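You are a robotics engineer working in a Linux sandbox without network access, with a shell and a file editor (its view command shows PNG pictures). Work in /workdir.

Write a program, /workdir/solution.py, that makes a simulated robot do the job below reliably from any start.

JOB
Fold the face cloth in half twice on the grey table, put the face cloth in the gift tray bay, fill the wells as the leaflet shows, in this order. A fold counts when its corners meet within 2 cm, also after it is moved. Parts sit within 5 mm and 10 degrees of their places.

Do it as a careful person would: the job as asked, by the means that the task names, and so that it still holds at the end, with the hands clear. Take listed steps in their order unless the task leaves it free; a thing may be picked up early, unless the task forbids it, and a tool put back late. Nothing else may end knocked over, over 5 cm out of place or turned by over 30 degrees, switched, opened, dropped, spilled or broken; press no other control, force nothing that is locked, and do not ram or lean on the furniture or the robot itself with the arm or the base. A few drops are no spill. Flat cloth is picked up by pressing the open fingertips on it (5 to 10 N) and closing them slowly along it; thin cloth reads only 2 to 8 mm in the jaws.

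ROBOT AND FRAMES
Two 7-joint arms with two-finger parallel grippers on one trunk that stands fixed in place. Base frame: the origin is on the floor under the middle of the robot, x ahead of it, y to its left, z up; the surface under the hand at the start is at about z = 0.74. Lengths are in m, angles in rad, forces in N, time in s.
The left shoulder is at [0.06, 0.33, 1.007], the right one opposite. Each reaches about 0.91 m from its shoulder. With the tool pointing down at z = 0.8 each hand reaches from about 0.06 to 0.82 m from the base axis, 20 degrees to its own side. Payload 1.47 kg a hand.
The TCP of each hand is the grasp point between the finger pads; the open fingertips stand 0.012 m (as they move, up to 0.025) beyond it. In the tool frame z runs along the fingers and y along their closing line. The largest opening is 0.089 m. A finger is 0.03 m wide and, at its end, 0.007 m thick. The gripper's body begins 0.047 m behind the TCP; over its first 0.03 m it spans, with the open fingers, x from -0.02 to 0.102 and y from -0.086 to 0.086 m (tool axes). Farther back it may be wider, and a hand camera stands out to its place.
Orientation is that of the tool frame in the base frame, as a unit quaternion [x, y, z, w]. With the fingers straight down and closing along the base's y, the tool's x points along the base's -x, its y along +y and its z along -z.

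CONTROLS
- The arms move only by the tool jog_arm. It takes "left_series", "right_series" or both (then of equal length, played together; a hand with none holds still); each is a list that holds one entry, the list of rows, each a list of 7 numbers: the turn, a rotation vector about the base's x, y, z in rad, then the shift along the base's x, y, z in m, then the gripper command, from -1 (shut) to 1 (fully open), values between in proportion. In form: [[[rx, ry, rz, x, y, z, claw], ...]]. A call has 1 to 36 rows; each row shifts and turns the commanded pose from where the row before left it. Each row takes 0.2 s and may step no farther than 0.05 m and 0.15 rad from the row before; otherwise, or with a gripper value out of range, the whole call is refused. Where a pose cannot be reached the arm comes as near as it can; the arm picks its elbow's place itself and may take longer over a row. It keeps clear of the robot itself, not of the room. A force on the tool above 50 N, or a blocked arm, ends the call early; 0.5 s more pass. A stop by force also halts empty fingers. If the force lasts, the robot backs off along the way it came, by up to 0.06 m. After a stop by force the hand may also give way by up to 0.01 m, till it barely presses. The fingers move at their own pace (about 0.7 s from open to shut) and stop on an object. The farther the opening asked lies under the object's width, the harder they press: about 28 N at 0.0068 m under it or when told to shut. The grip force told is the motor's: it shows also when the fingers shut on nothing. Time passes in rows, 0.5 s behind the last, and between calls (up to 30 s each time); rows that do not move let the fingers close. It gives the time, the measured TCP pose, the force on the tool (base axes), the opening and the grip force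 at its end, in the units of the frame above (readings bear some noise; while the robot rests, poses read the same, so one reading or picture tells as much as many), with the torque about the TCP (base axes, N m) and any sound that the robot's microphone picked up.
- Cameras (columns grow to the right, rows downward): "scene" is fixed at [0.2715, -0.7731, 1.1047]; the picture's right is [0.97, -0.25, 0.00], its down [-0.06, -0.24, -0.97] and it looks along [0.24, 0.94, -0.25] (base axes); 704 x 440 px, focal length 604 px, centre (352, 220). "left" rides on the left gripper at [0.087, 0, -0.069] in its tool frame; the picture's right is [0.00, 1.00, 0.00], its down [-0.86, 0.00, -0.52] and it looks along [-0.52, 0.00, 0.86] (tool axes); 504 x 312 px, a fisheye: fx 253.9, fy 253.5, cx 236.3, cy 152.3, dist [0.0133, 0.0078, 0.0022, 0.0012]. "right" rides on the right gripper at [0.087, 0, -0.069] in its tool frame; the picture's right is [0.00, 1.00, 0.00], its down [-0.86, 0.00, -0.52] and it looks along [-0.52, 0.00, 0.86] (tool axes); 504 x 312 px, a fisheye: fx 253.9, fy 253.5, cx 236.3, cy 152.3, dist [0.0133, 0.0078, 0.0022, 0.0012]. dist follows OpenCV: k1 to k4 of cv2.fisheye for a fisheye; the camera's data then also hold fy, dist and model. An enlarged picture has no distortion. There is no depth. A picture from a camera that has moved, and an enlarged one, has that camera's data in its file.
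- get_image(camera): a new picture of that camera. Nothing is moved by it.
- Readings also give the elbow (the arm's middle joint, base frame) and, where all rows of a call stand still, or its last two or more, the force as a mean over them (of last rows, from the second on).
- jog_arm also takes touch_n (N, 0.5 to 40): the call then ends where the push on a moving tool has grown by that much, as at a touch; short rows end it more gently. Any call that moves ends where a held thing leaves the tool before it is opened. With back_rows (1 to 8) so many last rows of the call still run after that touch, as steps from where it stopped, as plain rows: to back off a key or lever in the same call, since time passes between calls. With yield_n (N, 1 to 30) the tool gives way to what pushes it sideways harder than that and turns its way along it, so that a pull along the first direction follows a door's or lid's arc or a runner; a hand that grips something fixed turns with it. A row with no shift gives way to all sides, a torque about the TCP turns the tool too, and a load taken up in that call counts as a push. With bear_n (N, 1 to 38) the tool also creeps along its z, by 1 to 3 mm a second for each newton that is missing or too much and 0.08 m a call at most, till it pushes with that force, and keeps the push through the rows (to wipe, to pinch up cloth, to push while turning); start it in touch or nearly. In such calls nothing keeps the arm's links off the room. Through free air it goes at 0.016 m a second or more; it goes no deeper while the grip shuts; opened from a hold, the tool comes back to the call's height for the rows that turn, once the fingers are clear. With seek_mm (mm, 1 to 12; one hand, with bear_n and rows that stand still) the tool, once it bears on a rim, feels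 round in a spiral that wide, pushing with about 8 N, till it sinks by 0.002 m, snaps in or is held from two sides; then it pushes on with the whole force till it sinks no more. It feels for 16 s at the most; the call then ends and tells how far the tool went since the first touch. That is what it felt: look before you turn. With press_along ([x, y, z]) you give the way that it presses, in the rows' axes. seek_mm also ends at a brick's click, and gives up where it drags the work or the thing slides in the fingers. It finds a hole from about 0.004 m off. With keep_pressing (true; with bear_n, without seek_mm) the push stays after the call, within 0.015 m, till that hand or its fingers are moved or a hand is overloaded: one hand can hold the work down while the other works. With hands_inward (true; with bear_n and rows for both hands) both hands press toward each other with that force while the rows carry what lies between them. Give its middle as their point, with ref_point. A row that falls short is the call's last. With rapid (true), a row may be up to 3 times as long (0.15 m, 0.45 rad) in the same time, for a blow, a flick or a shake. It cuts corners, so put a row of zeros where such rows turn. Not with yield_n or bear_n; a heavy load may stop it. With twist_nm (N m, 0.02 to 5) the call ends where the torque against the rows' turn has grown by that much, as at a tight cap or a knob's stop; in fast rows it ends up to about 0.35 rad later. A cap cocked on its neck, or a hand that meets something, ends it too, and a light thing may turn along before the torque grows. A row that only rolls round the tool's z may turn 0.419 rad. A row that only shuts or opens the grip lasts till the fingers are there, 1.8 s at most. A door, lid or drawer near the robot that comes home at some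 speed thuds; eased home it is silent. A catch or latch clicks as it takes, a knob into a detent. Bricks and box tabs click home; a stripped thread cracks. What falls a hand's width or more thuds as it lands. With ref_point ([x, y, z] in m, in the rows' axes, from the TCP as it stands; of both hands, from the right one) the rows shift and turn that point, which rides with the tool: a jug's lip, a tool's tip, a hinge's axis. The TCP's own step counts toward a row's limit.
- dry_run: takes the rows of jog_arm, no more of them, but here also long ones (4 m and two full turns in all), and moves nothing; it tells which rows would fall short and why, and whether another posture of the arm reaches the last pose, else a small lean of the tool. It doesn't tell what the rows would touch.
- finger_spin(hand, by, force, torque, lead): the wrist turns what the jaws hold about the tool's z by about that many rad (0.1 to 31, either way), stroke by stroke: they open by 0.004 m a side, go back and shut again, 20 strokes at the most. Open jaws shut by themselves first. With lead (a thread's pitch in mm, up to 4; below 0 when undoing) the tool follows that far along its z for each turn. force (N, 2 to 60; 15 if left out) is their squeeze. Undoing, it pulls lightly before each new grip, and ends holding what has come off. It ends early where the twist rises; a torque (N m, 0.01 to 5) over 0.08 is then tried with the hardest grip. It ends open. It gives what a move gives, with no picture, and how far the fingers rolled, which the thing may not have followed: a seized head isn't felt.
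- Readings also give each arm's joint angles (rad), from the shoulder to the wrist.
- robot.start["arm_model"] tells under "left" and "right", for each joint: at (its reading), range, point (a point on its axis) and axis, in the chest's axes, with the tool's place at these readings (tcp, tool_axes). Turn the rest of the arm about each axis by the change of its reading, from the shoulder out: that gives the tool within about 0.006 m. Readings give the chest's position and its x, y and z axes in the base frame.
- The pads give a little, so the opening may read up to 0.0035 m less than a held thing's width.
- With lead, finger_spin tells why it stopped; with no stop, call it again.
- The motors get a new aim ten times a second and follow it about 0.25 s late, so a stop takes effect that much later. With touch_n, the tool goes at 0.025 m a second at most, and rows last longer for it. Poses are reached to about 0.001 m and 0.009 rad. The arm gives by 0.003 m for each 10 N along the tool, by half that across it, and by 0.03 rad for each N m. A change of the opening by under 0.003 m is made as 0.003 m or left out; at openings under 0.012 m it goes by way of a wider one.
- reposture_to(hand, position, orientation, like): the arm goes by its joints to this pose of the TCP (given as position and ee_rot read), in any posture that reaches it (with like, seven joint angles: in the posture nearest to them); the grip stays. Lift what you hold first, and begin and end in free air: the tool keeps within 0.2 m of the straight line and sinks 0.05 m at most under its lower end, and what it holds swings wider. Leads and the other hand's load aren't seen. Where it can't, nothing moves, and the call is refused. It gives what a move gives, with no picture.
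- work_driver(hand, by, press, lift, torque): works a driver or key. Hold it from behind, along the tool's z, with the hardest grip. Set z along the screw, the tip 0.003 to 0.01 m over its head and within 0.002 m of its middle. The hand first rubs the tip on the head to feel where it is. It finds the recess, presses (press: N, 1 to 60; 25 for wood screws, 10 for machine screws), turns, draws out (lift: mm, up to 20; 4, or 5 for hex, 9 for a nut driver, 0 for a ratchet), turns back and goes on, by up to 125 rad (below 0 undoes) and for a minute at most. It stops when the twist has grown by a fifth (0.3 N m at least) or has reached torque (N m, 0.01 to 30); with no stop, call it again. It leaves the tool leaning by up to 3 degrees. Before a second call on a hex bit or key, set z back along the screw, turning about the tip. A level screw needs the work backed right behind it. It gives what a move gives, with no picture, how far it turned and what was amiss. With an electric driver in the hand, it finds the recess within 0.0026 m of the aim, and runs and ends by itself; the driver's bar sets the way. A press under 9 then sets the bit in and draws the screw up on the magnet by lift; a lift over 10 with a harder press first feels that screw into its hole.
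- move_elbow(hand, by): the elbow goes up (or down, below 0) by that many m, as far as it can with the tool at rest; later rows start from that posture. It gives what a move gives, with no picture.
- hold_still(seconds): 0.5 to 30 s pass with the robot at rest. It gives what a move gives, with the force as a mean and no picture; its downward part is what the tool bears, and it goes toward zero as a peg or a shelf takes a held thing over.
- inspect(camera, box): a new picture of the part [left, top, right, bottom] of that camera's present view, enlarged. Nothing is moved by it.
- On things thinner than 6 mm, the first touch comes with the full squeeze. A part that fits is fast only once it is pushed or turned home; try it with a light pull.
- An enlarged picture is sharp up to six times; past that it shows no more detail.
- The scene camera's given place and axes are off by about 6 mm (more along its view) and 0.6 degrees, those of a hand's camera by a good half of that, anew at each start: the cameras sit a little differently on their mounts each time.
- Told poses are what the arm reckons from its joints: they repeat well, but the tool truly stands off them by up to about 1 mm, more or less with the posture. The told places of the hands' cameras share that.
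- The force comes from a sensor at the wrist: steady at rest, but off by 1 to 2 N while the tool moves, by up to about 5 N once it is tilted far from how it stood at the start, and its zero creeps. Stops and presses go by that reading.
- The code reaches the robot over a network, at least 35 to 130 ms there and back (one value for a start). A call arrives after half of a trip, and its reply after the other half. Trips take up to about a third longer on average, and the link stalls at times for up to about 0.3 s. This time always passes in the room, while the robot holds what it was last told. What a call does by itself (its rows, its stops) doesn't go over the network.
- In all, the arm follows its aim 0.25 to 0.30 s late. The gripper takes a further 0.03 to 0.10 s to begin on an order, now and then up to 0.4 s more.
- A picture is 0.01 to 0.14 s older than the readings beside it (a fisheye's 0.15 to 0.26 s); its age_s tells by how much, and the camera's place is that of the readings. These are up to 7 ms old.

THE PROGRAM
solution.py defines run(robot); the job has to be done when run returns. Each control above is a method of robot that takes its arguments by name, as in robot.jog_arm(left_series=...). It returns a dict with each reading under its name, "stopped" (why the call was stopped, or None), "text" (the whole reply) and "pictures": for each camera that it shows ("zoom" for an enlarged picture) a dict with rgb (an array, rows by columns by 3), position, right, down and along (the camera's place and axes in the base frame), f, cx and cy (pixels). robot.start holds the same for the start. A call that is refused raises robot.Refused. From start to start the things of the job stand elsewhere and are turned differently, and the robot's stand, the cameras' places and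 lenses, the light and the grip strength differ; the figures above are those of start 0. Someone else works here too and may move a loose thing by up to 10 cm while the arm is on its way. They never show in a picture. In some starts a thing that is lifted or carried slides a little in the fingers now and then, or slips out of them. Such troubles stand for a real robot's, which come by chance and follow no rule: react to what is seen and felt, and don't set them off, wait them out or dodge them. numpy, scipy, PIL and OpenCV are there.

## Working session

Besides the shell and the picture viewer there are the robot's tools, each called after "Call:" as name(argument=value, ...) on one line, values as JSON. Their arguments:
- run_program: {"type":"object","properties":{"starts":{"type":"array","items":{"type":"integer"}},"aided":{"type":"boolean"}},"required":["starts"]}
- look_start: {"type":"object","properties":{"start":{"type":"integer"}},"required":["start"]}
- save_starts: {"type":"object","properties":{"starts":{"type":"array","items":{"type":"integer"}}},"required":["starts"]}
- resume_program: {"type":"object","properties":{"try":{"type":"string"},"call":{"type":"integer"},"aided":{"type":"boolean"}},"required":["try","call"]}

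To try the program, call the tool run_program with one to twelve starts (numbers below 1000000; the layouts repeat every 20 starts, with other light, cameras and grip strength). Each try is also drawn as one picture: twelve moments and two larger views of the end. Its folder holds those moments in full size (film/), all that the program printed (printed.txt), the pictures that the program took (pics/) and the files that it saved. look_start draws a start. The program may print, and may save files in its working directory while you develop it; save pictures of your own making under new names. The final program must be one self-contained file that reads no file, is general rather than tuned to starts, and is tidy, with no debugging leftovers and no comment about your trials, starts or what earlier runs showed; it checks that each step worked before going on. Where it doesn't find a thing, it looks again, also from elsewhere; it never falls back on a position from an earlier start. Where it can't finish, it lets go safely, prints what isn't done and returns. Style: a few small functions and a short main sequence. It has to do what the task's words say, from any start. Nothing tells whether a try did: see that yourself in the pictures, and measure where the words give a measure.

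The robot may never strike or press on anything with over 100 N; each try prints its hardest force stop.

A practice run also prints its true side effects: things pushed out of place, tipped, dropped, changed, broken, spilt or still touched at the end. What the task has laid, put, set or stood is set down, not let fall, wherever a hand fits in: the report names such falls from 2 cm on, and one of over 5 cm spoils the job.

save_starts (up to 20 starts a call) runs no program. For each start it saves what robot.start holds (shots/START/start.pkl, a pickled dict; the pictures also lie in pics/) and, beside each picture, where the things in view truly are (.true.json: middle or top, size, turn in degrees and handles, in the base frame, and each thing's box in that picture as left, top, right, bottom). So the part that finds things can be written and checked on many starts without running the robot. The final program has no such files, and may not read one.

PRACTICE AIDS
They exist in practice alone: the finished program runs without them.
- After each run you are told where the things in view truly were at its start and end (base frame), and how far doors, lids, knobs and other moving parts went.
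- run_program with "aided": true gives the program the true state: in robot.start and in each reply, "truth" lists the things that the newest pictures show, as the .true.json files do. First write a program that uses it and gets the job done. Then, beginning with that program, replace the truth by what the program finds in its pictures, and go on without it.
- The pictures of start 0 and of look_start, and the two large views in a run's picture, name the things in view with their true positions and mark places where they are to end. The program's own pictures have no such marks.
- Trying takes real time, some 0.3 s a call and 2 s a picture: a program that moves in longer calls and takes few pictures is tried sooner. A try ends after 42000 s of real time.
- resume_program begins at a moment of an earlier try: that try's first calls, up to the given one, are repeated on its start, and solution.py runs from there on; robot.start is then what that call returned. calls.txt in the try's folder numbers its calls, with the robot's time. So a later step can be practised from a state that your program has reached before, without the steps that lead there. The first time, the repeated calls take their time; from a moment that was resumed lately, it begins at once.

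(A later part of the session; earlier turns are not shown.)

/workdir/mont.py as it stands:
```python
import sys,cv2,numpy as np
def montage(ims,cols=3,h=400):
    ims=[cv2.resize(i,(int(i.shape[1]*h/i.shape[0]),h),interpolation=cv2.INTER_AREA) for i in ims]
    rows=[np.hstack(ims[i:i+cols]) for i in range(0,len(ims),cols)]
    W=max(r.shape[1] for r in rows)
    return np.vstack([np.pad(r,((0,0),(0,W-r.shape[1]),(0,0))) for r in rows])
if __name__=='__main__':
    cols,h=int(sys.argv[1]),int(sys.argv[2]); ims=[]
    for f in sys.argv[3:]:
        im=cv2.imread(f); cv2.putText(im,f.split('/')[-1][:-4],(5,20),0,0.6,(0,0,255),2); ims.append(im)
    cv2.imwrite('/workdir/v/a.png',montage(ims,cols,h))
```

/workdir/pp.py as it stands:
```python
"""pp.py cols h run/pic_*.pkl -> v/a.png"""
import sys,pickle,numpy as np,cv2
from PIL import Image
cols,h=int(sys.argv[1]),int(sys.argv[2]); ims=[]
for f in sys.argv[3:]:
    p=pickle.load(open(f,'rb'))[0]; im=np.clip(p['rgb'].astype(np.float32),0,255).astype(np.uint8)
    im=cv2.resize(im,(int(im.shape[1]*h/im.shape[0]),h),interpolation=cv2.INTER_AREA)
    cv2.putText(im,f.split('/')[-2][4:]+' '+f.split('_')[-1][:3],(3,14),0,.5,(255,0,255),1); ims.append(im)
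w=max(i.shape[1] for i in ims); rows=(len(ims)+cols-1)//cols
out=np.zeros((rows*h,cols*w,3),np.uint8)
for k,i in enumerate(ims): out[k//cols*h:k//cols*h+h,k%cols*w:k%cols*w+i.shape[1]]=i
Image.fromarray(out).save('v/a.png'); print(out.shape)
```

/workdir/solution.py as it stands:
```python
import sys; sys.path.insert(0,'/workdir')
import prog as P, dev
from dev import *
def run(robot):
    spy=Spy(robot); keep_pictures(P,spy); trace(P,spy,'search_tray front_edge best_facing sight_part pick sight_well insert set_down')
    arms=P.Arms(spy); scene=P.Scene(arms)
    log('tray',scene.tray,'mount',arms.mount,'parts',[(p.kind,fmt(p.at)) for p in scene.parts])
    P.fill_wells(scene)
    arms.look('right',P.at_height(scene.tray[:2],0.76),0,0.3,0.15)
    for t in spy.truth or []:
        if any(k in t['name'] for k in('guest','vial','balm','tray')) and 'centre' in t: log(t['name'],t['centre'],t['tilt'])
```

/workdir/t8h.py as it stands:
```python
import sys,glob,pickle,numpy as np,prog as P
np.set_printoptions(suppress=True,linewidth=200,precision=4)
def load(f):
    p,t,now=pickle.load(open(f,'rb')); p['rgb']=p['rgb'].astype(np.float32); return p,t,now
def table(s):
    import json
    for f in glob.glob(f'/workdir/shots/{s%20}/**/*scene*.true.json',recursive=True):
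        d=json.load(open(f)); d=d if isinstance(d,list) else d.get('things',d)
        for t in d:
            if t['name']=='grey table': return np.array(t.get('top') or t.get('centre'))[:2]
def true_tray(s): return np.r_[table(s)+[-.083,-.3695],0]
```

```bash
cd /workdir && grep -h front_edge runs/014_start*/log.txt | cut -c1-150; echo; grep -A12 "purple,\[" runs/014_start9/log.txt | cut -c1-150 | head -30; sed -n '218,226p' runs/014_start9/texts.txt | cut -c1-600; echo; tail -42 runs/014_start6/log.txt | cut -c1-160 | head -30; python3 pp.py 4 300 runs/014_start12/pic_0{09,11,13,20}.pkl
```

```text
23 t=34.4 front_edge ((dict,dict,dict,dict,dict,dict,dict),[ 0.6275 -0.0618 -0.4491]) -> 0.3361
23 t=33.5 front_edge ((dict,dict,dict,dict,dict,dict,dict),[ 0.7258 -0.1597 -0.1659]) -> 0.4360
23 t=31.2 front_edge ((dict,dict,dict,dict,dict,dict,dict),[ 0.6283 -0.1609 -0.1373]) -> 0.1994
23 t=33.5 front_edge ((dict,dict,dict,dict,dict,dict,dict),[ 0.7268 -0.0582  0.3249]) -> 0.4353
23 t=32.8 front_edge ((dict,dict,dict,dict,dict,dict,dict),[ 0.6276 -0.1093  0.2764]) -> 0.3372
23 t=33.6 front_edge ((dict,dict,dict,dict,dict,dict,dict),[ 0.6282 -0.1088  0.2734]) -> 0.3338

215 t=304.4 best_facing ((purple,[ 0.4808 -0.1475]),0,0.0520) -> -30
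217 t=306.0 sight_part ((purple,[ 0.4808 -0.1475]),-30,0) -> [ 0.4831 -0.152 ]
220 t=310.6 pick ((purple,[ 0.4808 -0.1475]),0) -> [-0.0005 -0.      0.0386]
224 t=315.6 search_tray (((orange,(0.0380,0.0250,0.0178,0.0105),(0.0000,0.0275)),(yellow,(0.0380,0.0250,0.0178,0.0105),(0.0600,0.0275)),(blue,(0.0380,
232 t=325.5 search_tray (((orange,(0.0380,0.0250,0.0178,0.0105),(0.0000,0.0275)),(yellow,(0.0380,0.0250,0.0178,0.0105),(0.0600,0.0275)),(blue,(0.0380,
240 t=336.7 search_tray (((orange,(0.0380,0.0250,0.0178,0.0105),(0.0000,0.0275)),(yellow,(0.0380,0.0250,0.0178,0.0105),(0.0600,0.0275)),(blue,(0.0380,
248 t=347.9 search_tray (((orange,(0.0380,0.0250,0.0178,0.0105),(0.0000,0.0275)),(yellow,(0.0380,0.0250,0.0178,0.0105),(0.0600,0.0275)),(blue,(0.0380,
254 t=355.5 best_facing ((vial,[0.4188 0.1335]),0,0.0390) -> 0
256 t=358.6 sight_part ((vial,[0.4188 0.1335]),0,0) -> [0.4218 0.1335]
259 t=364.3 pick ((vial,[0.4188 0.1335]),0) -> [-0.0002  0.      0.0573]
261 t=368.1 sight_well ((vial,(0.0250,0.0680,0.0085,0.0360),(0.0740,-0.0767))) -> [ 0.7028 -0.1853]
265 t=373.8 insert ([-0.0002  0.      0.0573],[ 0.7028 -0.1853],[[ 1.  0.  0.]
 [ 0. -1.  0.]
 [ 0.  0. -1.]]) -> True
266 t=375.4 best_facing ((vial,[ 0.3508 -0.1165]),0,0.0390) -> 0
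218 jog_arm real 5.6 {'right_series': 6} time: 307.9 | left_position: [0.3597, 0.4604, 1.0496] | left_ft_force: [-0.3, -0.1, 0.1] | left_width: 0.0888 | left_gripper_force: 0.0 | right_position: [0.4833, -0.1522, 0.7948] | right_ft_force: [-0.2, -0.2, 0.1] | right_width: 0.0525 | right_gripper_force: 0.0
219 jog_arm real 3.7 {'right_series': 1, 'touch_n': 4} time: 309.1 | left_position: [0.3597, 0.4604, 1.0495] | left_ft_force: [-0.2, -0.1, 0.2] | left_width: 0.0888 | left_gripper_force: 0.0 | right_position: [0.4824, -0.1514, 0.7786] | right_ft_force: [-0.3, -0.3, -0.2] | right_width: 0.0525 | right_gripper_force: 0.1
220 jog_arm real 6.2 {'right_series': 2} time: 310.6 | left_position: [0.3597, 0.4604, 1.0495] | left_ft_force: [-0.2, -0.1, 0.0] | left_width: 0.0888 | left_gripper_force: 0.1 | right_position: [0.4836, -0.1523, 0.7786] | right_ft_force: [-0.6, 0.0, 0.1] | right_width: 0.0377 | right_gripper_force: 27.5
221 jog_arm real 8.5 {'right_series': 8} time: 312.4 | left_position: [0.3597, 0.4604, 1.0495] | left_ft_force: [0.0, -0.1, 0.1] | left_mean force: [-0.13, 0.02, 0.26] | left_width: 0.0888 | left_gripper_force: 0.0 | right_position: [0.6027, -0.1365, 0.8715] | right_ft_force: [-0.5, 0.0, -0.5] | right_mean force: [0.37, 0.39, 0.12] | right_width: 0.0078 | right_gripper_force: 2.8 | stopped in row 8 (right hand): the held thing left the tool; the commanded pose is now the measured one
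222 jog_arm real 4.8 {'right_series': 3} time: 314.0 | left_position: [0.3597, 0.4604, 1.0495] | left_ft_force: [0.0, -0.2, 0.2] | left_width: 0.0888 | left_gripper_force: 0.0 | right_position: [0.6028, -0.1373, 0.8603] | right_ft_force: [-0.3, -0.1, 0.0] | right_width: 0.0451 | right_gripper_force: 0.1
223 jog_arm real 5.0 {'right_series': 5, 'rapid': True} time: 315.6 | left_position: [0.3596, 0.4604, 1.0495] | left_ft_force: [0.0, 0.0, 0.2] | left_width: 0.0888 | left_gripper_force: 0.0 | right_position: [0.5067, -0.0993, 1.0657] | right_ft_force: [-0.7, 1.9, 0.2] | right_width: 0.0888 | right_gripper_force: 0.2
224 inspect real 1.3 {'camera': 'right', 'box': [88, 0, 387, 251]} 1.30 times; it has an f, cx and cy of its own
225 jog_arm real 7.3 {'right_series': 5, 'rapid': True} time: 318.0 | left_position: [0.3595, 0.4605, 1.0495] | left_ft_force: [-0.2, -0.2, 0.3] | left_width: 0.0888 | left_gripper_force: 0.1 | right_position: [0.3656, 0.0898, 1.0422] | right_ft_force: [-0.3, 1.6, 0.0] | right_width: 0.0888 | right_gripper_force: 0.1
226 inspect real 1.4 {'camera': 'right', 'box': [80, 0, 390, 245]} 1.24 times; it has an f, cx and cy of its own

 [ 0.     -1.      0.    ]
 [ 0.309   0.     -0.9511]]) -> True
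278 t=377.3 best_facing ((vial,[ 0.5303 -0.0855]),9,0.0390) -> 0
280 t=379.3 sight_part ((vial,[ 0.5303 -0.0855]),0,9) -> [ 0.5326 -0.0846]
283 t=384.2 pick ((vial,[ 0.5303 -0.0855]),9) -> [-0.0064  0.      0.0592]
285 t=386.8 sight_well ((vial,(0.0250,0.0680,0.0085,0.0360),(0.0340,-0.0767))) -> [ 0.762  -0.1353]
288 t=391.2 insert ([-0.0064  0.      0.0592],[ 0.762  -0.1353],[[ 0.9877  0.      0.1564]
 [ 0.     -1.      0.    ]
 [ 0.1564  0.     -0.9877]]) -> True
289 t=392.7 best_facing ((balm,[0.4623 0.0815]),1,0.0320) -> 0
291 t=394.9 sight_part ((balm,[0.4623 0.0815]),0,1) -> [0.4647 0.0833]
294 t=399.5 pick ((balm,[0.4623 0.0815]),1) -> [-0.0012 -0.      0.0637]
296 t=402.7 sight_well ((balm,(0.0180,0.0640,0.0090,0.0260),(-0.0040,-0.0767))) -> [ 0.7246 -0.1355]
300 t=408.3 insert ([-0.0012 -0.      0.0637],[ 0.7246 -0.1355],[[ 0.9998  0.      0.0175]
 [ 0.     -1.      0.    ]
 [ 0.0175  0.     -0.9998]]) -> True
301 t=409.9 best_facing ((balm,[ 0.5113 -0.1655]),0,0.0320) -> 0
303 t=411.6 sight_part ((balm,[ 0.5113 -0.1655]),0,0) -> [ 0.5133 -0.1655]
306 t=416.1 pick ((balm,[ 0.5113 -0.1655]),0) -> [-0.0002  0.      0.0632]
308 t=418.3 sight_well ((balm,(0.0180,0.0640,0.0090,0.0260),(-0.0400,-0.0767))) -> [ 0.6885 -0.1356]
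313 t=427.5 insert ([-0.0002  0.      0.0632],[ 0.6885 -0.1356],[[ 1.  0.  0.]
 [ 0. -1.  0.]
 [ 0.  0. -1.]]) -> True
314 t=429.1 best_facing ((balm,[0.5563 0.1965]),8,0.0320) -> 30
316 t=431.2 sight_part ((balm,[0.5563 0.1965]),30,8) -> [0.5576 0.1975]
319 t=435.7 pick ((balm,[0.5563 0.1965]),8) -> [-0.0074 -0.      0.0641]
323 t=442.1 search_tray (((orange,(0.0380,0.0250,0.0178,0.0105),(0.0000,0.0275)),(blue,(0.0380,0.0250,0.0178,0.0105),(0.0000,-0.0275)),(purple,(0.0380,0.0250,0.
331 t=451.5 search_tray (((orange,(0.0380,0.0250,0.0178,0.0105),(0.0000,0.0275)),(blue,(0.0380,0.0250,0.0178,0.0105),(0.0000,-0.0275)),(purple,(0.0380,0.0250,0.
339 t=462.4 search_tray (((orange,(0.0380,0.0250,0.0178,0.0105),(0.0000,0.0275)),(blue,(0.0380,0.0250,0.0178,0.0105),(0.0000,-0.0275)),(purple,(0.0380,0.0250,0.
347 t=472.0 search_tray (((orange,(0.0380,0.0250,0.0178,0.0105),(0.0000,0.0275)),(blue,(0.0380,0.0250,0.0178,0.0105),(0.0000,-0.0275)),(purple,(0.0380,0.0250,0.
(300, 1200, 3)
```

View /workdir/v/a.png

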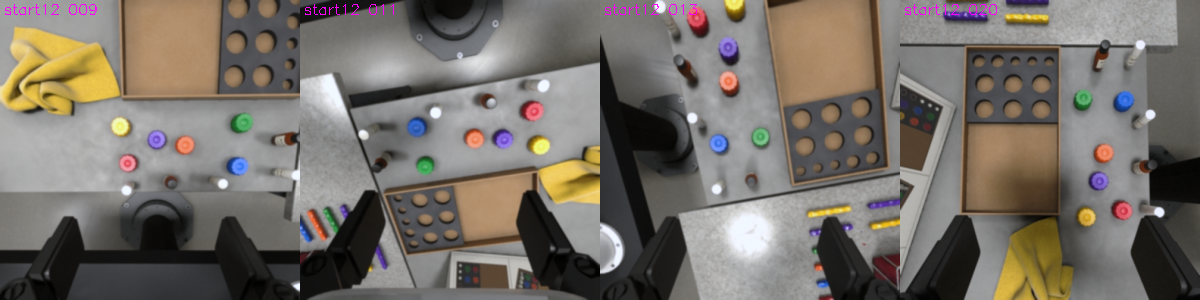

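```bash
cd /workdir && grep -h "left the tool" runs/014_start*/texts.txt | sed 's/left_position.*right_position/right_position/' | cut -c1-420; sed -n '317,321p' runs/014_start6/texts.txt | sed 's/left_position.*right_position/right_position/'| cut -c1-420; python3 - <<'E'
from t8h import *
for f in ('runs/014_start6/pic_323.pkl','runs/014_start6/pic_325.pkl','runs/014_start6/pic_353.pkl','runs/014_start9/pic_224.pkl'):
    p,t,now=load(f)
    print(f,[ {k:v for k,v in x.items() if k!='box'} for x in t if ('balm' in x['name'] and 'start6' in f) or ('purple guest' in x['name'] and 'start9' in f)])
E
python3 pp.py 3 420 runs/014_start6/pic_{323,353}.pkl runs/014_start9/pic_224.pkl
```

```text
245 jog_arm real 6.8 {'right_series': 9} time: 334.1 | right_position: [0.6482, -0.1146, 0.8368] | right_ft_force: [0.6, -0.4, 0.5] | right_width: 0.0 | right_gripper_force: 21.4 | stopped in row 5 (right hand): the held thing left the tool; the commanded pose is now the measured one
320 jog_arm real 8.2 {'right_series': 14} time: 438.8 | right_position: [0.5757, -0.128, 0.9066] | right_ft_force: [0.5, -0.4, -0.2] | right_width: 0.0 | right_gripper_force: 22.2 | stopped in row 12 (right hand): the held thing left the tool; the commanded pose is now the measured one
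221 jog_arm real 8.5 {'right_series': 8} time: 312.4 | right_position: [0.6027, -0.1365, 0.8715] | right_ft_force: [-0.5, 0.0, -0.5] | right_mean force: [0.37, 0.39, 0.12] | right_width: 0.0078 | right_gripper_force: 2.8 | stopped in row 8 (right hand): the held thing left the tool; the commanded pose is now the measured one
317 jog_arm real 2.7 {'right_series': 5} time: 432.9 | right_position: [0.5558, 0.1966, 0.8366] | right_ft_force: [0.1, 0.0, 0.0] | right_width: 0.0318 | right_gripper_force: 0.2
318 jog_arm real 3.1 {'right_series': 1, 'touch_n': 4} time: 434.7 | right_position: [0.5551, 0.1957, 0.8043] | right_ft_force: [0.1, -0.5, -0.1] | right_width: 0.0318 | right_gripper_force: 0.1
319 jog_arm real 2.1 {'right_series': 2} time: 435.7 | right_position: [0.5562, 0.1965, 0.8045] | right_ft_force: [0.0, -0.7, -0.3] | right_width: 0.0178 | right_gripper_force: 27.7
320 jog_arm real 8.2 {'right_series': 14} time: 438.8 | right_position: [0.5757, -0.128, 0.9066] | right_ft_force: [0.5, -0.4, -0.2] | right_width: 0.0 | right_gripper_force: 22.2 | stopped in row 12 (right hand): the held thing left the tool; the commanded pose is now the measured one
321 jog_arm real 4.3 {'right_series': 4} time: 440.5 | right_position: [0.5761, -0.1282, 0.8602] | right_ft_force: [0.5, -0.3, 0.2] | right_width: 0.0248 | right_gripper_force: 0.0
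runs/014_start6/pic_323.pkl [{'name': 'lip balm stick', 'centre': [0.45, -0.213, 0.749], 'size': [0.018, 0.018, 0.064], 'yaw': -143.0, 'tilt': 90, 'foot_top_z': [0.738, 0.76]}, {'name': 'lip balm stick', 'centre': [0.684, -0.136, 0.776], 'size': [0.018, 0.018, 0.064], 'yaw': -49.0, 'tilt': 0, 'foot_top_z': [0.744, 0.808]}, {'name': 'lip balm stick', 'centre': [0.721, -0.135, 0.776], 'size': [0.018, 0.018, 0.064], 'yaw': -51.0, 'tilt': 0, 'foot_top_z': [0.744, 0.808]}]
runs/014_start6/pic_325.pkl [{'name': 'lip balm stick', 'centre': [0.45, -0.213, 0.749], 'size': [0.018, 0.018, 0.064], 'yaw': -143.0, 'tilt': 90, 'foot_top_z': [0.738, 0.76]}, {'name': 'lip balm stick', 'centre': [0.684, -0.136, 0.776], 'size': [0.018, 0.018, 0.064], 'yaw': -49.0, 'tilt': 0, 'foot_top_z': [0.744, 0.808]}, {'name': 'lip balm stick', 'centre': [0.721, -0.135, 0.776], 'size': [0.018, 0.018, 0.064], 'yaw': -51.0, 'tilt': 0, 'foot_top_z': [0.744, 0.808]}]
runs/014_start6/pic_353.pkl [{'name': 'lip balm stick', 'centre': [0.45, -0.213, 0.749], 'size': [0.018, 0.018, 0.064], 'yaw': -143.0, 'tilt': 90, 'foot_top_z': [0.738, 0.76]}, {'name': 'lip balm stick', 'centre': [0.684, -0.136, 0.776], 'size': [0.018, 0.018, 0.064], 'yaw': -49.0, 'tilt': 0, 'foot_top_z': [0.744, 0.808]}, {'name': 'lip balm stick', 'centre': [0.721, -0.135, 0.776], 'size': [0.018, 0.018, 0.064], 'yaw': -51.0, 'tilt': 0, 'foot_top_z': [0.744, 0.808]}]
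runs/014_start9/pic_224.pkl [{'name': 'purple guest soap', 'centre': [0.574, -0.137, 0.762], 'size': [0.038, 0.038, 0.025], 'yaw': 27.0, 'tilt': 23, 'foot_top_z': [0.741, 0.784]}]
(420, 1260, 3)
```

View /workdir/v/a.png

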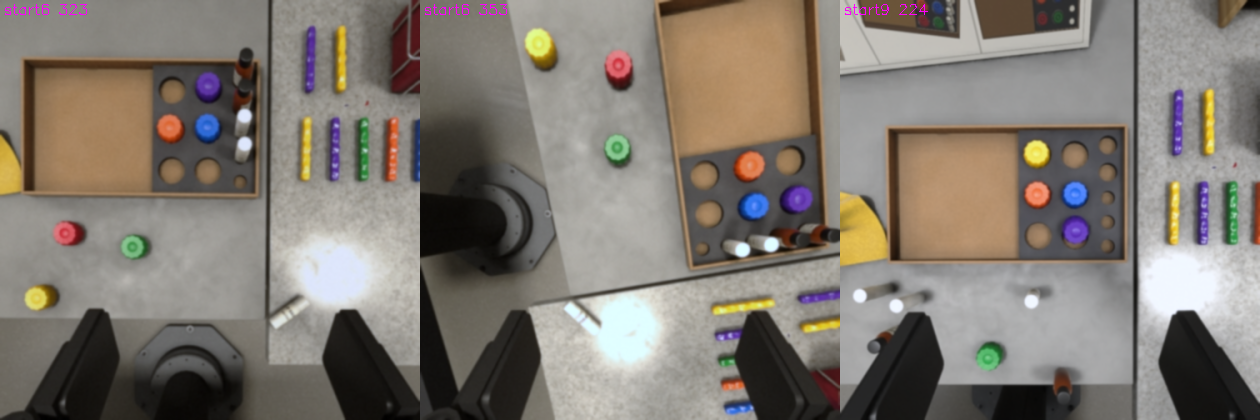

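```bash
cd /workdir
grep -n "^def " see.py; sed -n '/^def yellow/,$p' see.py | head -90; cat runs/008_start*/solution.py | head -75
```

```text
2:def unit(v): v=np.array(v,float); return v/np.linalg.norm(v)
3:def cross(a,b): return a[0]*b[1]-a[1]*b[0]
4:def project(pic,P):
7:def on_level(pic,uv,z):
11:def balanced(pic):
17:def yellow(pic):
20:def resample(c,step=0.001):
23:def cloth_outline(pic,z=0.744,edge=0.3):
30:def line(pts):
33:def meet(a,u,b,v): return a+u*cross(b-a,v)/cross(u,v)
34:def find_corners(c,reach=45):
48:def blobs(pic,mask,z):
60:def tan_discs(pic,z=0.752):
66:def sample(img,uv):
68:def rim(pic,rgb,at,r,z=0.756):
86:def grid(low,high):
88:def colours(pic,xy,z):
91:def roundness(pics,xy,z,radius,width=1.0):
100:def peaks(score,xy,least,apart=21):
def yellow(pic):
    R,G,B=np.moveaxis(balanced(pic),2,0)
    return ((R-B>0.28*(R+10))&(G-B>0.62*(R-B))&(G-B<1.15*(R-B))).astype(np.uint8)
def resample(c,step=0.001):
    c=np.vstack([c,c[:1]]); s=np.r_[0,np.cumsum(np.linalg.norm(np.diff(c,axis=0),axis=1))]
    t=np.arange(0,s[-1],step); return np.stack([np.interp(t,s,c[:,0]),np.interp(t,s,c[:,1])],1)
def cloth_outline(pic,z=0.744,edge=0.3):
    mask=cv2.morphologyEx(yellow(pic),cv2.MORPH_CLOSE,np.ones((3,3)))
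    c=max(cv2.findContours(mask,cv2.RETR_EXTERNAL,cv2.CHAIN_APPROX_NONE)[0],key=cv2.contourArea)[:,0]
    c=on_level(pic,c,z)
    if cv2.contourArea(c.astype(np.float32),True)<0: c=c[::-1]
    from scipy.ndimage import gaussian_filter1d
    return resample(gaussian_filter1d(c,1.2,axis=0,mode='wrap'))
def line(pts):
    m=pts.mean(0); _,s,v=np.linalg.svd(pts-m,full_matrices=False)
    return m,v[0]*np.sign(v[0]@(pts[-1]-pts[0])),s[1]/np.sqrt(len(pts))
def meet(a,u,b,v): return a+u*cross(b-a,v)/cross(u,v)
def find_corners(c,reach=45):
    N=len(c); k=18
    u,v=np.roll(c,-k,0)-c,np.roll(c,k,0)-c
    a=np.degrees(np.arctan2(cross(u.T,v.T),(u*v).sum(1)))%360
    out=[]
    for i in range(N):
        if a[i]<135 and a[i]==a[np.arange(i-15,i+16)%N].min():
            (p,u,e1),(q,v,e2)=(line(c[(i+s*np.arange(6,reach))%N]) for s in(1,-1))
            angle=np.degrees(np.arctan2(cross(u,v),u@v))%360
            if not 25<angle<150: continue
            tip=meet(p,u,q,v); blunt=np.linalg.norm(c-tip,axis=1).min()
            out.append(dict(at=tip if blunt<0.006 else c[i],i=i,u=u,v=v,inward=unit(u+v),angle=angle,blunt=blunt,rough=max(e1,e2),
               doubt=abs(angle-90)/15+blunt/0.004+max(e1,e2)/0.001))
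    return out
def blobs(pic,mask,z):
    """(pixel middle, place, area, long side, short side) of each patch that is whole in the picture"""
    out=[]
    for c in cv2.findContours(mask,cv2.RETR_CCOMP,cv2.CHAIN_APPROX_NONE)[0]:
        c=c[:,0]
        if len(c)<12 or c.min()<2 or (c.max(0)>np.array(mask.shape[::-1])-3).any() or cv2.contourArea(c,True)>0: continue
        p=on_level(pic,c,z).astype(np.float32)*1000; m=cv2.moments(p)
        if m['m00']<20: continue
        at=np.array([m['m10'],m['m01']])/m['m00']/1000
        short,long=4e-3*np.sqrt(np.linalg.eigvalsh([[m['mu20'],m['mu11']],[m['mu11'],m['mu02']]])/m['m00'])
        out.append(dict(at=at,uv=project(pic,[*at,z]),area=m['m00']*1e-6,long=long,short=short,fill=m['m00']*1e-6/(np.pi/4*long*short)))
    return out
def tan_discs(pic,z=0.752):
    rgb=balanced(pic); R,G,B=np.moveaxis(rgb,2,0)
    warm=np.maximum(R-B,0)
    tan=(warm>0.15*(R+10))&(G-B<0.66*warm)&(G-B>0.3*warm)&(warm>0.5*cv2.dilate(warm,np.ones((7,7))))
    mask=cv2.morphologyEx(tan.astype(np.uint8),cv2.MORPH_OPEN,np.ones((3,3)))
    return [b for b in blobs(pic,mask,z) if 0.012<b['long']<0.048 and b['short']>0.45*b['long'] and b['fill']>0.96]
def sample(img,uv):
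    uv=np.asarray(uv,np.float32); return cv2.remap(img,uv[...,0],uv[...,1],cv2.INTER_LINEAR)
def rim(pic,rgb,at,r,z=0.756):
    """middle and radius of a well's rim: where the foam's even grey ends, seen from outside"""
    turns=np.linspace(0,2*np.pi,48,endpoint=False); rays=np.stack([np.cos(turns),np.sin(turns)],1)
    radii=np.arange(r+0.0045,r-0.006,-0.00025)
    for _ in range(3):
        xy=at+rays[:,None]*radii[:,None]; uv=project(pic,np.dstack([xy,np.full(xy.shape[:2],z)]))
        if uv.min()<0 or (uv.max((0,1))>np.array(rgb.shape[1::-1])-1).any(): return None
        c=np.log(sample(rgb,uv)+6); foam=np.median(c[:,:5],axis=(0,1))
        c=c-c[:,:5].mean(1,keepdims=True)
        off=np.maximum(-c.mean(2)/0.3,(c[...,0]-c[...,2])/0.25)
        k=(off>1).argmax(1); ok=k>4
        if ok.sum()<36: return None
        A=np.c_[rays,np.ones(48)]; keep=ok
        for _ in range(3):
            x=np.linalg.lstsq(A[keep],radii[k][keep],rcond=None)[0]; e=np.abs(A@x-radii[k]); keep=ok&(e<max(0.0006,2.5*np.median(e[ok])))
        at=at+x[:2]
    return at,x[2],np.median(e)
MM=0.001
def grid(low,high):
    return np.stack(np.meshgrid(np.arange(low[0],high[0],MM),np.arange(low[1],high[1],MM),indexing='ij'),-1)
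def colours(pic,xy,z):
    uv=project(pic,np.dstack([xy,np.full(xy.shape[:2],z)])).astype(np.float32)
    return cv2.remap(pic['even'],uv[...,0],uv[...,1],cv2.INTER_LINEAR,borderValue=(np.nan,)*3)
def roundness(pics,xy,z,radius,width=1.0):
    n=int(radius/MM)+4; k=np.mgrid[-n:n+1,-n:n+1]; k=k[0]+1j*k[1]
    ring=np.exp(-0.5*((abs(k)-radius/MM)/width)**2); ring=ring/ring.sum()*np.exp(2j*np.angle(k))
    edges=[]
    for pic in pics:
        gx,gy=np.gradient(colours(pic,xy,z),axis=(0,1)); g=((gx+1j*gy)**2).sum(2)
        edges.append(g/(abs(g)+60))
    seen=np.isfinite(edges); e=np.nansum(edges,0)/np.maximum(seen.sum(0),min(2,len(pics)))
    return cv2.filter2D(e.real,-1,ring.real)+cv2.filter2D(e.imag,-1,ring.imag)
def peaks(score,xy,least,apart=21):
    top=(score>=cv2.dilate(score,np.ones((apart,apart))))&(score>least)
    return sorted(zip(score[top],xy[top]),key=lambda p:-p[0])
import sys,os,time
sys.path.insert(0,'/workdir')
from lib import *
def arc(a,c,h,z0,z1,n=10):
    return [(a+(c-a)*(0.5*s+0.5*(1-np.cos(np.pi*s))/2),z0+h*np.sin(np.pi*s)+(z1-z0)*s) for s in np.linspace(0,1,n+1)[1:]]
def run(robot):
    b=Bot(Timed(robot)); s=start_no()//20
    T={t['name']:t for t in robot.start['truth']}; O=np.array(T['grey table']['top'][:2]); t=T['face cloth']
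    Ht,par,hh=[(0.085,0,0.085),(0.07,1,0.085),(0.1,0,0.1),(0.085,1,0.1)][s%4]; w=0.04
    log('variant',Ht,par,hh)
    C=O+[-0.2,0.12]
    p=O+[-0.175,0.090]; d=np.array([-0.06,0.12]); R=tool(ang(d)-90)
    both(b,[((tcp_for(p,0.85,R),R,claw(w)),([0.42,-0.05,1.0],tool(-90,-25),claw(w)))],rapid=True,turn=0.3,step=0.08)
    grab(b,'left',p,R,0.05,z0=0.775)
    b.path('left',[(tcp_for(p+0.1*d,0.77,R),),(tcp_for(p+d,0.765,R),),(None,None,claw(0.05),1),(tcp_for(p+d,0.83,R),)],step=0.04)
    t=top_view(b,C,'1')
    c=np.array(t['own_corners'])[:,:2]; e=unit(c[3]-c[2]); n=np.array([e[1],-e[0]]); a=ang(e)
    def L(xy,z,a,g=None): R=lean('left',xy,z,a+45); return tcp_for(xy,z,R),R,g
    def Rr(xy,z,a,g=None): R=lean('right',xy,z,a-225,15); return tcp_for(low(xy,R),z,R),R,g
    ins=0.014
    pl=c[3]-(e+n)*ins; pr=c[2]+(e-n)*ins
    both(b,[(L(pl,0.85,a,claw(w)),Rr(pr,0.88,a))],rapid=True,turn=0.25,step=0.07)
    R=Rr(pr,0.74,a)[1]; log('tilt',np.degrees(np.arccos(-R[2,2])))
    grab(b,'right',low(pr,R),R,w); grab(b,'left',pl,L(pl,0.74,a)[1],w)
    span=0.205; y0=O[1]-0.01; xe=O[0]-0.20
    def W(x,H,g=None,n=1): return (L([x,y0+span],0.74+H,90,g),Rr([x,y0],0.74+H,90,g),n)
    both(b,[((b.pose('left')[0]+[0,0,0.04],),(b.pose('right')[0]+[0,0,0.04],Rr(pr,0.79,a)[1]),2),W(xe,0.15),W(xe+0.03,0.29)],step=0.04)
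    r=b.move('left',b.pose('left')[0]+[0,0.06,0],touch_n=2); 
    span=b.pose('left')[0][1]-y0-0.005
    log('span',span,r['left_ft_force'],r['right_ft_force'],r['left_width'],r['right_width'],r['stopped'])
    t=snap(b,'scene','hang',None)
    both(b,[W(xe+0.04,0.255),W(xe-0.04,0.21),W(xe-0.11,0.15),W(xe-0.185,Ht),W(xe-0.14,Ht+0.01),W(xe-0.11,Ht+0.005)],step=0.03)
    t=snap(b,'left','midl',(0,0,504,312)); snap(b,'right','midr',(0,0,504,312))
    c=np.array(t['own_corners'])[:,:2]; e=unit(c[0]-c[1]); n=np.array([e[1],-e[0]]); a=ang(e); m=(c[0]+c[1])/2-n*0.028
    def F(back,H,g=None,k=1): return (L(m+e*span/2-n*back,0.74+H,a,g),Rr(m-e*span/2-n*back,0.74+H,a,g),k)
    log('aim',m+e*span/2,m-e*span/2)
    both(b,[F(0.025,0.06),F(0.005,0.03),F(0,0.012,k=1)],step=0.025)
    snap(b,'scene','end',None)
    both(b,[F(0,0.012,claw(w+0.01),1),F(0,0.1)])
    both(b,[(([C[0]+0.02,C[1],1.09],tool(0,-22),1),([0.42,-0.1,1.0],tool(-135,-25)))],rapid=True,turn=0.25,step=0.07)
    t=top_view(b,C,'3')
    c=np.array(t['own_corners'])[:,:2]
    if max(np.linalg.norm(c[0]-c[3]),np.linalg.norm(c[1]-c[2]))>0.04: return
    l=(c[0]+c[3])/2; r=(c[1]+c[2])/2; e=unit(l-r); n=np.array([e[1],-e[0]])
    i2=0.018 if par else 0.014; o2=0.022 if par else 0.03
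    p=l-n*0.064-e*i2; q=r-n*0.064+e*o2; R=tool(ang(e)-(0 if par else 90))
    grab(b,'left',p,R,0.04,z0=0.757)
    way=[(tcp_for(xy,z,R),) for xy,z in arc(p,q,hh,0.748,0.76)]
    b.path('left',way[:5],step=0.035); snap(b,'scene','f2',None)
    b.path('left',way[5:],step=0.035); snap(b,'left','f2e'); log('aim',q)
    b.path('left',[(None,None,claw(0.05),1),(tcp_for(q,0.84,R),)])
    t=top_view(b,C,'4')
    c=np.array(t['own_corners'])[:,:2]
    if np.ptp(c,axis=0).max()>0.045: return
    p=c.mean(0)-n*0.064+e*(i2+0.004)
    grab(b,'left',p,R,0.05,z0=0.765)
    B=np.array(T['gift tray bay']['top'][:2]); R2=tool(0 if not par else 90)
    b.path('left',[(tcp_for(p+e*0.02,0.79,R),),(tcp_for(p+e*0.08,0.91,R),),(tcp_for(B+[0,0.07],0.91,R2),R2)],step=0.03)
    snap(b,'scene','carry',None)
    q=B-[0,0.068-o2]
    b.path('left',[(tcp_for(B+[0,0.07],0.86,R2),),(tcp_for(B+[0,0.04],0.835,R2),),(tcp_for(q,0.775,R2),),(tcp_for(q,0.76,R2),),(None,None,claw(0.05),1),(tcp_for(q,0.86,R2),)],step=0.025)
    t=top_view(b,B+[0,0.05],'5')
import sys,os,time
sys.path.insert(0,'/workdir')
from lib import *
def arc(a,c,h,z0,z1,n=10):
    return [(a+(c-a)*(0.5*s+0.5*(1-np.cos(np.pi*s))/2),z0+h*np.sin(np.pi*s)+(z1-z0)*s) for s in np.linspace(0,1,n+1)[1:]]
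def run(robot):
    b=Bot(Timed(robot)); s=start_no()//20
    T={t['name']:t for t in robot.start['truth']}; O=np.array(T['grey table']['top'][:2]); t=T['face cloth']
    Ht,par,hh=[(0.085,0,0.085),(0.07,1,0.085),(0.1,0,0.1),(0.085,1,0.1)][s%4]; w=0.04
    log('variant',Ht,par,hh)
    C=O+[-0.2,0.12]
    p=O+[-0.175,0.090]; d=np.array([-0.06,0.12]); R=tool(ang(d)-90)
    both(b,[((tcp_for(p,0.85,R),R,claw(w)),([0.42,-0.05,1.0],tool(-90,-25),claw(w)))],rapid=True,turn=0.3,step=0.08)
```

```bash
cd /workdir && cat lib.py | sed -n '1,140p'; ls runs | sed 's/_start.*//' | uniq -c | tr '\n' ' '; ls runs/008_start*/ | head -40 | tr '\n' ' '
```

```text
import numpy as np, cv2
from scipy.spatial.transform import Rotation as Rot
DOWN=np.diag([-1.,1.,-1.])
def tool(yaw=0.,pitch=0.,roll=0.):
    # pitch>0: fingers lean toward the tool's -x side (away from the camera); pitch=-31 deg: camera looks straight down
    return Rot.from_euler('z',yaw,degrees=True).as_matrix()@Rot.from_euler('y',-pitch,degrees=True).as_matrix()@Rot.from_euler('x',roll,degrees=True).as_matrix()@DOWN
class Bot:
    def __init__(s,robot):
        s.r=robot; s.last=robot.start; s.grip={h:min(1,s.last[h+'_width']/0.0888*2-1) for h in('left','right')}
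    def pose(s,h):
        return np.array(s.last[h+'_position']),Rot.from_quat(s.last[h+'_ee_rot']).as_matrix()
    def rows(s,h,way,step=0.045,turn=0.14):
        p,R=s.pose(h); rows=[]; g=s.grip[h]
        for w in way:
            q=np.array(w[0],float) if w[0] is not None else p
            S=w[1] if len(w)>1 and w[1] is not None else R
            g2=w[2] if len(w)>2 and w[2] is not None else g
            rv=Rot.from_matrix(S@R.T).as_rotvec(); d=q-p
            n=max(1,int(np.ceil(max(np.linalg.norm(d)/step,np.linalg.norm(rv)/turn))),w[3] if len(w)>3 else 1)
            rows+=[[*(rv/n),*(d/n),g+(g2-g)*(i+1)/n] for i in range(n)]
            p,R,g=q,S,g2
        return [[float(x) for x in r] for r in rows]
    def path(s,h,way,step=0.045,turn=0.14,**kw):
        rows=s.rows(h,way,step,turn)
        for i in range(0,len(rows),36):
            s.last=s.r.jog_arm(**{h+'_series':[rows[i:i+36]]},**kw)
            s.grip[h]=rows[i:i+36][-1][6]
            if s.last['stopped']: break
        return s.last
    def move(s,h,p=None,R=None,g=None,n=1,**kw):
        return s.path(h,[(p,R,g,n)],**kw)
    def pic(s,c):
        r=s.r.get_image(camera=c); s.truth=r.get('truth'); return r['pictures'][c]
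    def zoom(s,c,box):
        return s.r.inspect(camera=c,box=[int(b) for b in box])['pictures']['zoom']
def claw(w): return float(np.clip(w/0.0888*2-1,-1,1))
def tip(w): return np.sqrt(0.055**2-(w/2-0.0089)**2)-0.04204+0.012
def short(r,h='left'):
    return f"t={r['time']} p={r[h+'_position']} F={r[h+'_ft_force']} w={r[h+'_width']} gf={r[h+'_gripper_force']} stop={r['stopped']}"
def cloth(b,c='left'):
    b.pic(c)
    t=[t for t in b.truth if t['name']=='face cloth']
    return t[0] if t else None
import os,time,json,pickle
def start_no(): return int(os.getcwd().split('start')[-1].split('_')[0])
class Timed:
    def __init__(s,r): s._r=r; s.start=r.start; s.Refused=r.Refused; s.f=open('timing.txt','w'); s.t=0
    def __getattr__(s,n):
        def f(**k):
            t=time.time(); r=getattr(s._r,n)(**k); T=r.get('time',s.t)
            s.f.write(f'{n} real {time.time()-t:.1f} sim {T-s.t:.1f} at {T} wall {time.strftime("%H:%M:%S")}\n'); s.f.flush(); s.t=T
            keep=[l for l in r['text'].split('\n') if not any(x in l for x in('chest','elbow','joint','torque','ee_rot'))]
            with open('texts.txt','a') as g: print(n,{a:(len(b[0]) if 'series' in a else b) for a,b in k.items()},' | '.join(keep),file=g)
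            return r
        return f
def log(*a):
    with open('log.txt','a') as f: print(*a,file=f)
def unit(v): v=np.array(v,float); return v/np.linalg.norm(v)
def yaw_in(y,lo=-35): return (y-lo)%180+lo
def top_view(b,c,tag):
    b.move('left',[c[0]+0.02,c[1],1.09],tool(0,-22),1)
    r=b.r.inspect(camera='left',box=[86,2,386,302])
    t=[t for t in r['truth'] if t['name']=='face cloth'][0]
    pickle.dump((r['pictures']['zoom'],t),open(f'top_{tag}.pkl','wb'))
    log(tag,'t',b.last['time'],t['own_corners'],t['lies_open'],t['top_z'])
    return t
def pinch(b,xy,yaw,w=0.04,f=7,h='left',n=6,pitch=0):
    R=tool(yaw,pitch); a=R[:,2]
    P=np.array([*xy,0.74+0.015*abs(np.sin(np.radians(pitch)))])-a*tip(w)
    b.path(h,[(P+[0,0,0.08],R,claw(w)),(P+[0,0,0.010],None,None,2)])
    r=b.move(h,P-[0,0,0.01],touch_n=4); log('  touch',short(r,h)[:90])
    r=b.move(h,g=-1,n=n,bear_n=f,press_along=[0,0,-1]); log('  shut',short(r,h))
    return r
def both(b,way,step=0.045,turn=0.14,**kw):
    """way: list of ((pL,RL,gL),(pR,RR,gR),nmin)"""
    st={h:[*b.pose(h),b.grip[h]] for h in('left','right')}; rows={'left':[],'right':[]}
    for w in way:
        seg={}; n=w[2] if len(w)>2 else 1
        for h,t in zip(('left','right'),w[:2]):
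            t=list(t or [])+[None]*3; p,R,g=st[h]
            q=p if t[0] is None else np.array(t[0],float); S=R if t[1] is None else t[1]; g2=g if t[2] is None else t[2]
            rv=Rot.from_matrix(S@R.T).as_rotvec(); d=q-p; seg[h]=(rv,d,g,g2); st[h]=[q,S,g2]
            n=max(n,int(np.ceil(max(np.linalg.norm(d)/step,np.linalg.norm(rv)/turn))))
        for h,(rv,d,g,g2) in seg.items(): rows[h]+=[[float(x) for x in [*(rv/n),*(d/n),g+(g2-g)*(i+1)/n]] for i in range(n)]
    for i in range(0,len(rows['left']),36):
        b.last=b.r.jog_arm(left_series=[rows['left'][i:i+36]],right_series=[rows['right'][i:i+36]],**kw)
        for h in rows: b.grip[h]=rows[h][i:i+36][-1][6]
        if b.last['stopped']: log('STOP',b.last['stopped']); break
    return b.last
def ang(v): return np.degrees(np.arctan2(v[1],v[0]))
def vec(a): return np.array([np.cos(np.radians(a)),np.sin(np.radians(a))])
def tcp_for(xy,z,R,w=0.01):
    """TCP that puts the fingertips' lowest edge at height z with the tip middle over xy"""
    return np.array([xy[0],xy[1],z+0.015*abs(R[2,0])])-R[:,2]*tip(w)
def snap(b,cam,tag,box=(86,2,386,302),save=True):
    r=b.r.inspect(camera=cam,box=list(box)) if box else b.r.get_image(camera=cam)
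    t=[t for t in r['truth'] if t['name']=='face cloth']
    t=t[0] if t else None
    if t: log(tag,'t',b.last['time'],t['own_corners'],t['lies_open'],t['top_z'])
    pickle.dump((r['pictures']['zoom' if box else cam],t),open(f'snap_{tag}.pkl','wb'))
    return t
def grab(b,h,xy,R,w,f=7,z0=0.749):
    b.path(h,[(tcp_for(xy,z0+0.05,R,w),R,claw(w)),(tcp_for(xy,z0,R,w),None,None,2)],rapid=True,turn=0.25,step=0.06)
    r=b.move(h,tcp_for(xy,0.73,R,w),touch_n=5); log('  touch',short(r,h)[:70])
    Z=[0]*6
    b.last=r=b.r.jog_arm(**{h+'_series':[[Z+[claw(w)],Z+[-1],Z+[-1]]]},bear_n=f,press_along=[0,0,-1]); b.grip[h]=-1; log('  shut',short(r,h))
def low(xy,R):
    """tip middle such that the lowest corner of a tilted fingertip stands over xy"""
    x=R[:,0]
    return np.array(xy)+(0.012*x[:2]*np.sign(x[2]) if abs(x[2])>0.15 else 0)
SH={'left':np.array([0.06,0.33,1.007]),'right':np.array([0.06,-0.33,1.007])}
def stretch(h,p,R):
    a=R[:,2]; v=np.array(p)-0.247*a-SH[h]; u=v@a
    return np.hypot(u,np.linalg.norm(v-u*a)-0.076)
def lean(h,xy,z,yaw,t0=0,lim=0.615):
    for t in range(t0,80):
        R=tool(yaw,-t)
        if stretch(h,tcp_for(xy,z,R),R)<=lim: return R
    return R
def run_no(): return int(os.path.basename(os.getcwd()).split('_')[0])
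def corners(b):
    r=b.r.inspect(camera='left',box=[86,2,386,302]); t=[t for t in r['truth'] if t['name']=='face cloth']
    return np.array(t[0]['own_corners']) if t else None
def press_pinch(b,h,xy,R,w,f=7,z0=0.765,n=4):
    b.path(h,[(tcp_for(xy,z0+0.04,R,w),R,claw(w)),(tcp_for(xy,z0,R,w),None,None,2)],rapid=True,turn=0.25,step=0.06)
    r=b.move(h,tcp_for(xy,0.73,R,w),touch_n=4); log('  touch',short(r,h)[:70])
    Z=[0]*6
    b.last=r=b.r.jog_arm(**{h+'_series':[[Z+[claw(w)]]*3]},bear_n=f,press_along=[0,0,-1],keep_pressing=True); log('  bear',short(r,h)[:80])
    ws=np.linspace(w,0.013,n+1)[1:]
    rows=[[0,0,0,0,0,tip(v)-tip(u),claw(v)] for u,v in zip([w,*ws],ws)]+[Z+[-1]]
    b.last=r=b.r.jog_arm(**{h+'_series':[[[float(x) for x in q] for q in rows]]}); b.grip[h]=-1; log('  shut',short(r,h))
def view_pose(xy,yaw,height,pitch=-22,off=9):
    R=tool(yaw,pitch); a=np.radians(31-off); d=R@[-np.sin(a),0,np.cos(a)]
    cam=np.array([*xy,0.74])-d*height/-d[2]
    return cam-R@[0.087,0,-0.069],R
def keep(b,cam,tag,box=(86,2,386,302)):
    r=b.r.inspect(camera=cam,box=list(box)) if box else b.r.get_image(camera=cam)
    pickle.dump((r['pictures']['zoom' if box else cam],r.get('truth'),{k:v for k,v in b.last.items() if k not in('pictures','truth','text')}),open(f'view_{tag}.pkl','wb'))
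      1 002       1 003       4 004       8 005       6 006       6 007       8 008       1 009       1 010       1 011       1 012      11 013       6 014 runs/008_start0/: calls.txt film film.png log.txt pics printed.txt snap_end.pkl snap_f2.pkl snap_f2e.pkl snap_hang.pkl snap_midl.pkl snap_midr.pkl solution.py texts.txt timing.txt top_1.pkl top_3.pkl top_4.pkl  runs/008_start1/: calls.txt film film.png log.txt pics printed.txt snap_carry.pkl snap_end.pkl snap_f2.pkl snap_f2e.pkl snap_hang.pkl snap_midl.pkl snap_midr.pkl solution.py texts.txt timing.txt top_1.pkl top_3.pkl top_4.pkl 
```

```bash
cd /workdir && cat tops.py; cat viz.py | head -40; ls runs | grep -E "^00[89]|^01[012]"; python3 tops.py runs/008_start{0,1,2,20}/top_*.pkl 2>&1 | tail -3
```

```text
import sys,pickle,glob,os
from viz import *
from mont import montage
cols=int(sys.argv[1]); res=float(sys.argv[2]); ims=[]
for d in sys.argv[3:]:
    for f in sorted(glob.glob(d+'/top_*.pkl'),key=os.path.getmtime) if os.path.isdir(d) else [d]:
        p,t=pickle.load(open(f,'rb'))
        c=np.array(t['centre']); x1=c[0]+0.21; y1=c[1]+0.21
        im=top(p,x1-0.42,x1,y1-0.42,y1,z=0.745,res=res)
        for k,q in enumerate(t['own_corners']):
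            q=np.array(q); q=p['position']+(q-p['position'])*(0.745-p['position'][2])/(q[2]-p['position'][2])
            uv=(int((y1-q[1])/res),int((x1-q[0])/res)); cv2.circle(im,uv,2,(255,0,0),-1); cv2.putText(im,str(k),(uv[0]+4,uv[1]),0,0.45,(255,0,0),1)
        cv2.putText(im,f.split('start')[1].replace('/top_',':')[:-4],(30,im.shape[0]-8),0,0.55,(0,0,255),2)
        ims.append(im)
cv2.imwrite('v/a.png',montage(ims,cols,ims[0].shape[0]))
import numpy as np, cv2, json
def load(base):
    p=json.load(open(base+'.json')); p={k:(np.array(v) if isinstance(v,list) else v) for k,v in p.items()}
    p['rgb']=cv2.imread(base+'.png')[:,:,::-1].copy(); return p
def project(p,P):
    d=np.asarray(P,float)-p['position']; x,y,z=d@p['right'],d@p['down'],d@p['along']
    if p.get('model')=='fisheye':
        r=np.hypot(x,y)+1e-12; t=np.arctan2(r,z); k=p['dist']
        td=t*(1+k[0]*t**2+k[1]*t**4+k[2]*t**6+k[3]*t**8)
        return np.stack([p['cx']+p['f']*td*x/r,p['cy']+p['fy']*td*y/r],-1)
    z=np.where(z>1e-3,z,1e-9)
    return np.stack([p['cx']+p['f']*x/z,p['cy']+p['f']*y/z],-1)
def top(p,x0,x1,y0,y1,z=0.74,res=0.001,grid=0.1):
    xs=np.arange(x1,x0,-res); ys=np.arange(y1,y0,-res)
    X,Y=np.meshgrid(xs,ys,indexing='ij')
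    uv=project(p,np.stack([X,Y,np.full_like(X,z)],-1)).astype(np.float32)
    im=cv2.remap(np.ascontiguousarray(p['rgb'][:,:,::-1]),uv[...,0],uv[...,1],cv2.INTER_LINEAR)
    if grid:
        for x in np.arange(np.ceil(x0/grid)*grid,x1,grid):
            r=int((x1-x)/res); cv2.line(im,(0,r),(8,r),(0,0,255),1); cv2.putText(im,f'{x:.1f}',(10,r+4),0,0.4,(0,0,255),1)
        for y in np.arange(np.ceil(y0/grid)*grid,y1,grid):
            c=int((y1-y)/res); cv2.line(im,(c,0),(c,8),(0,0,255),1); cv2.putText(im,f'{y:.1f}',(c-10,20),0,0.4,(0,0,255),1)
    return im
008_start0
008_start1
008_start20
008_start27
008_start45
008_start52
008_start63
008_start76
009_start52
010_start52
011_start52
012_start52
  File "/workdir/tops.py", line 4, in <module>
    cols=int(sys.argv[1]); res=float(sys.argv[2]); ims=[]
ValueError: invalid literal for int() with base 10: 'runs/008_start0/top_1.pkl'
```

```bash
cd /workdir && python3 tops.py 5 0.0015 runs/008_start{0,1,20,27,52}; ls runs/01[12]*/top*
```

```text
runs/011_start52/top_4.pkl
runs/012_start52/top_4.pkl
```

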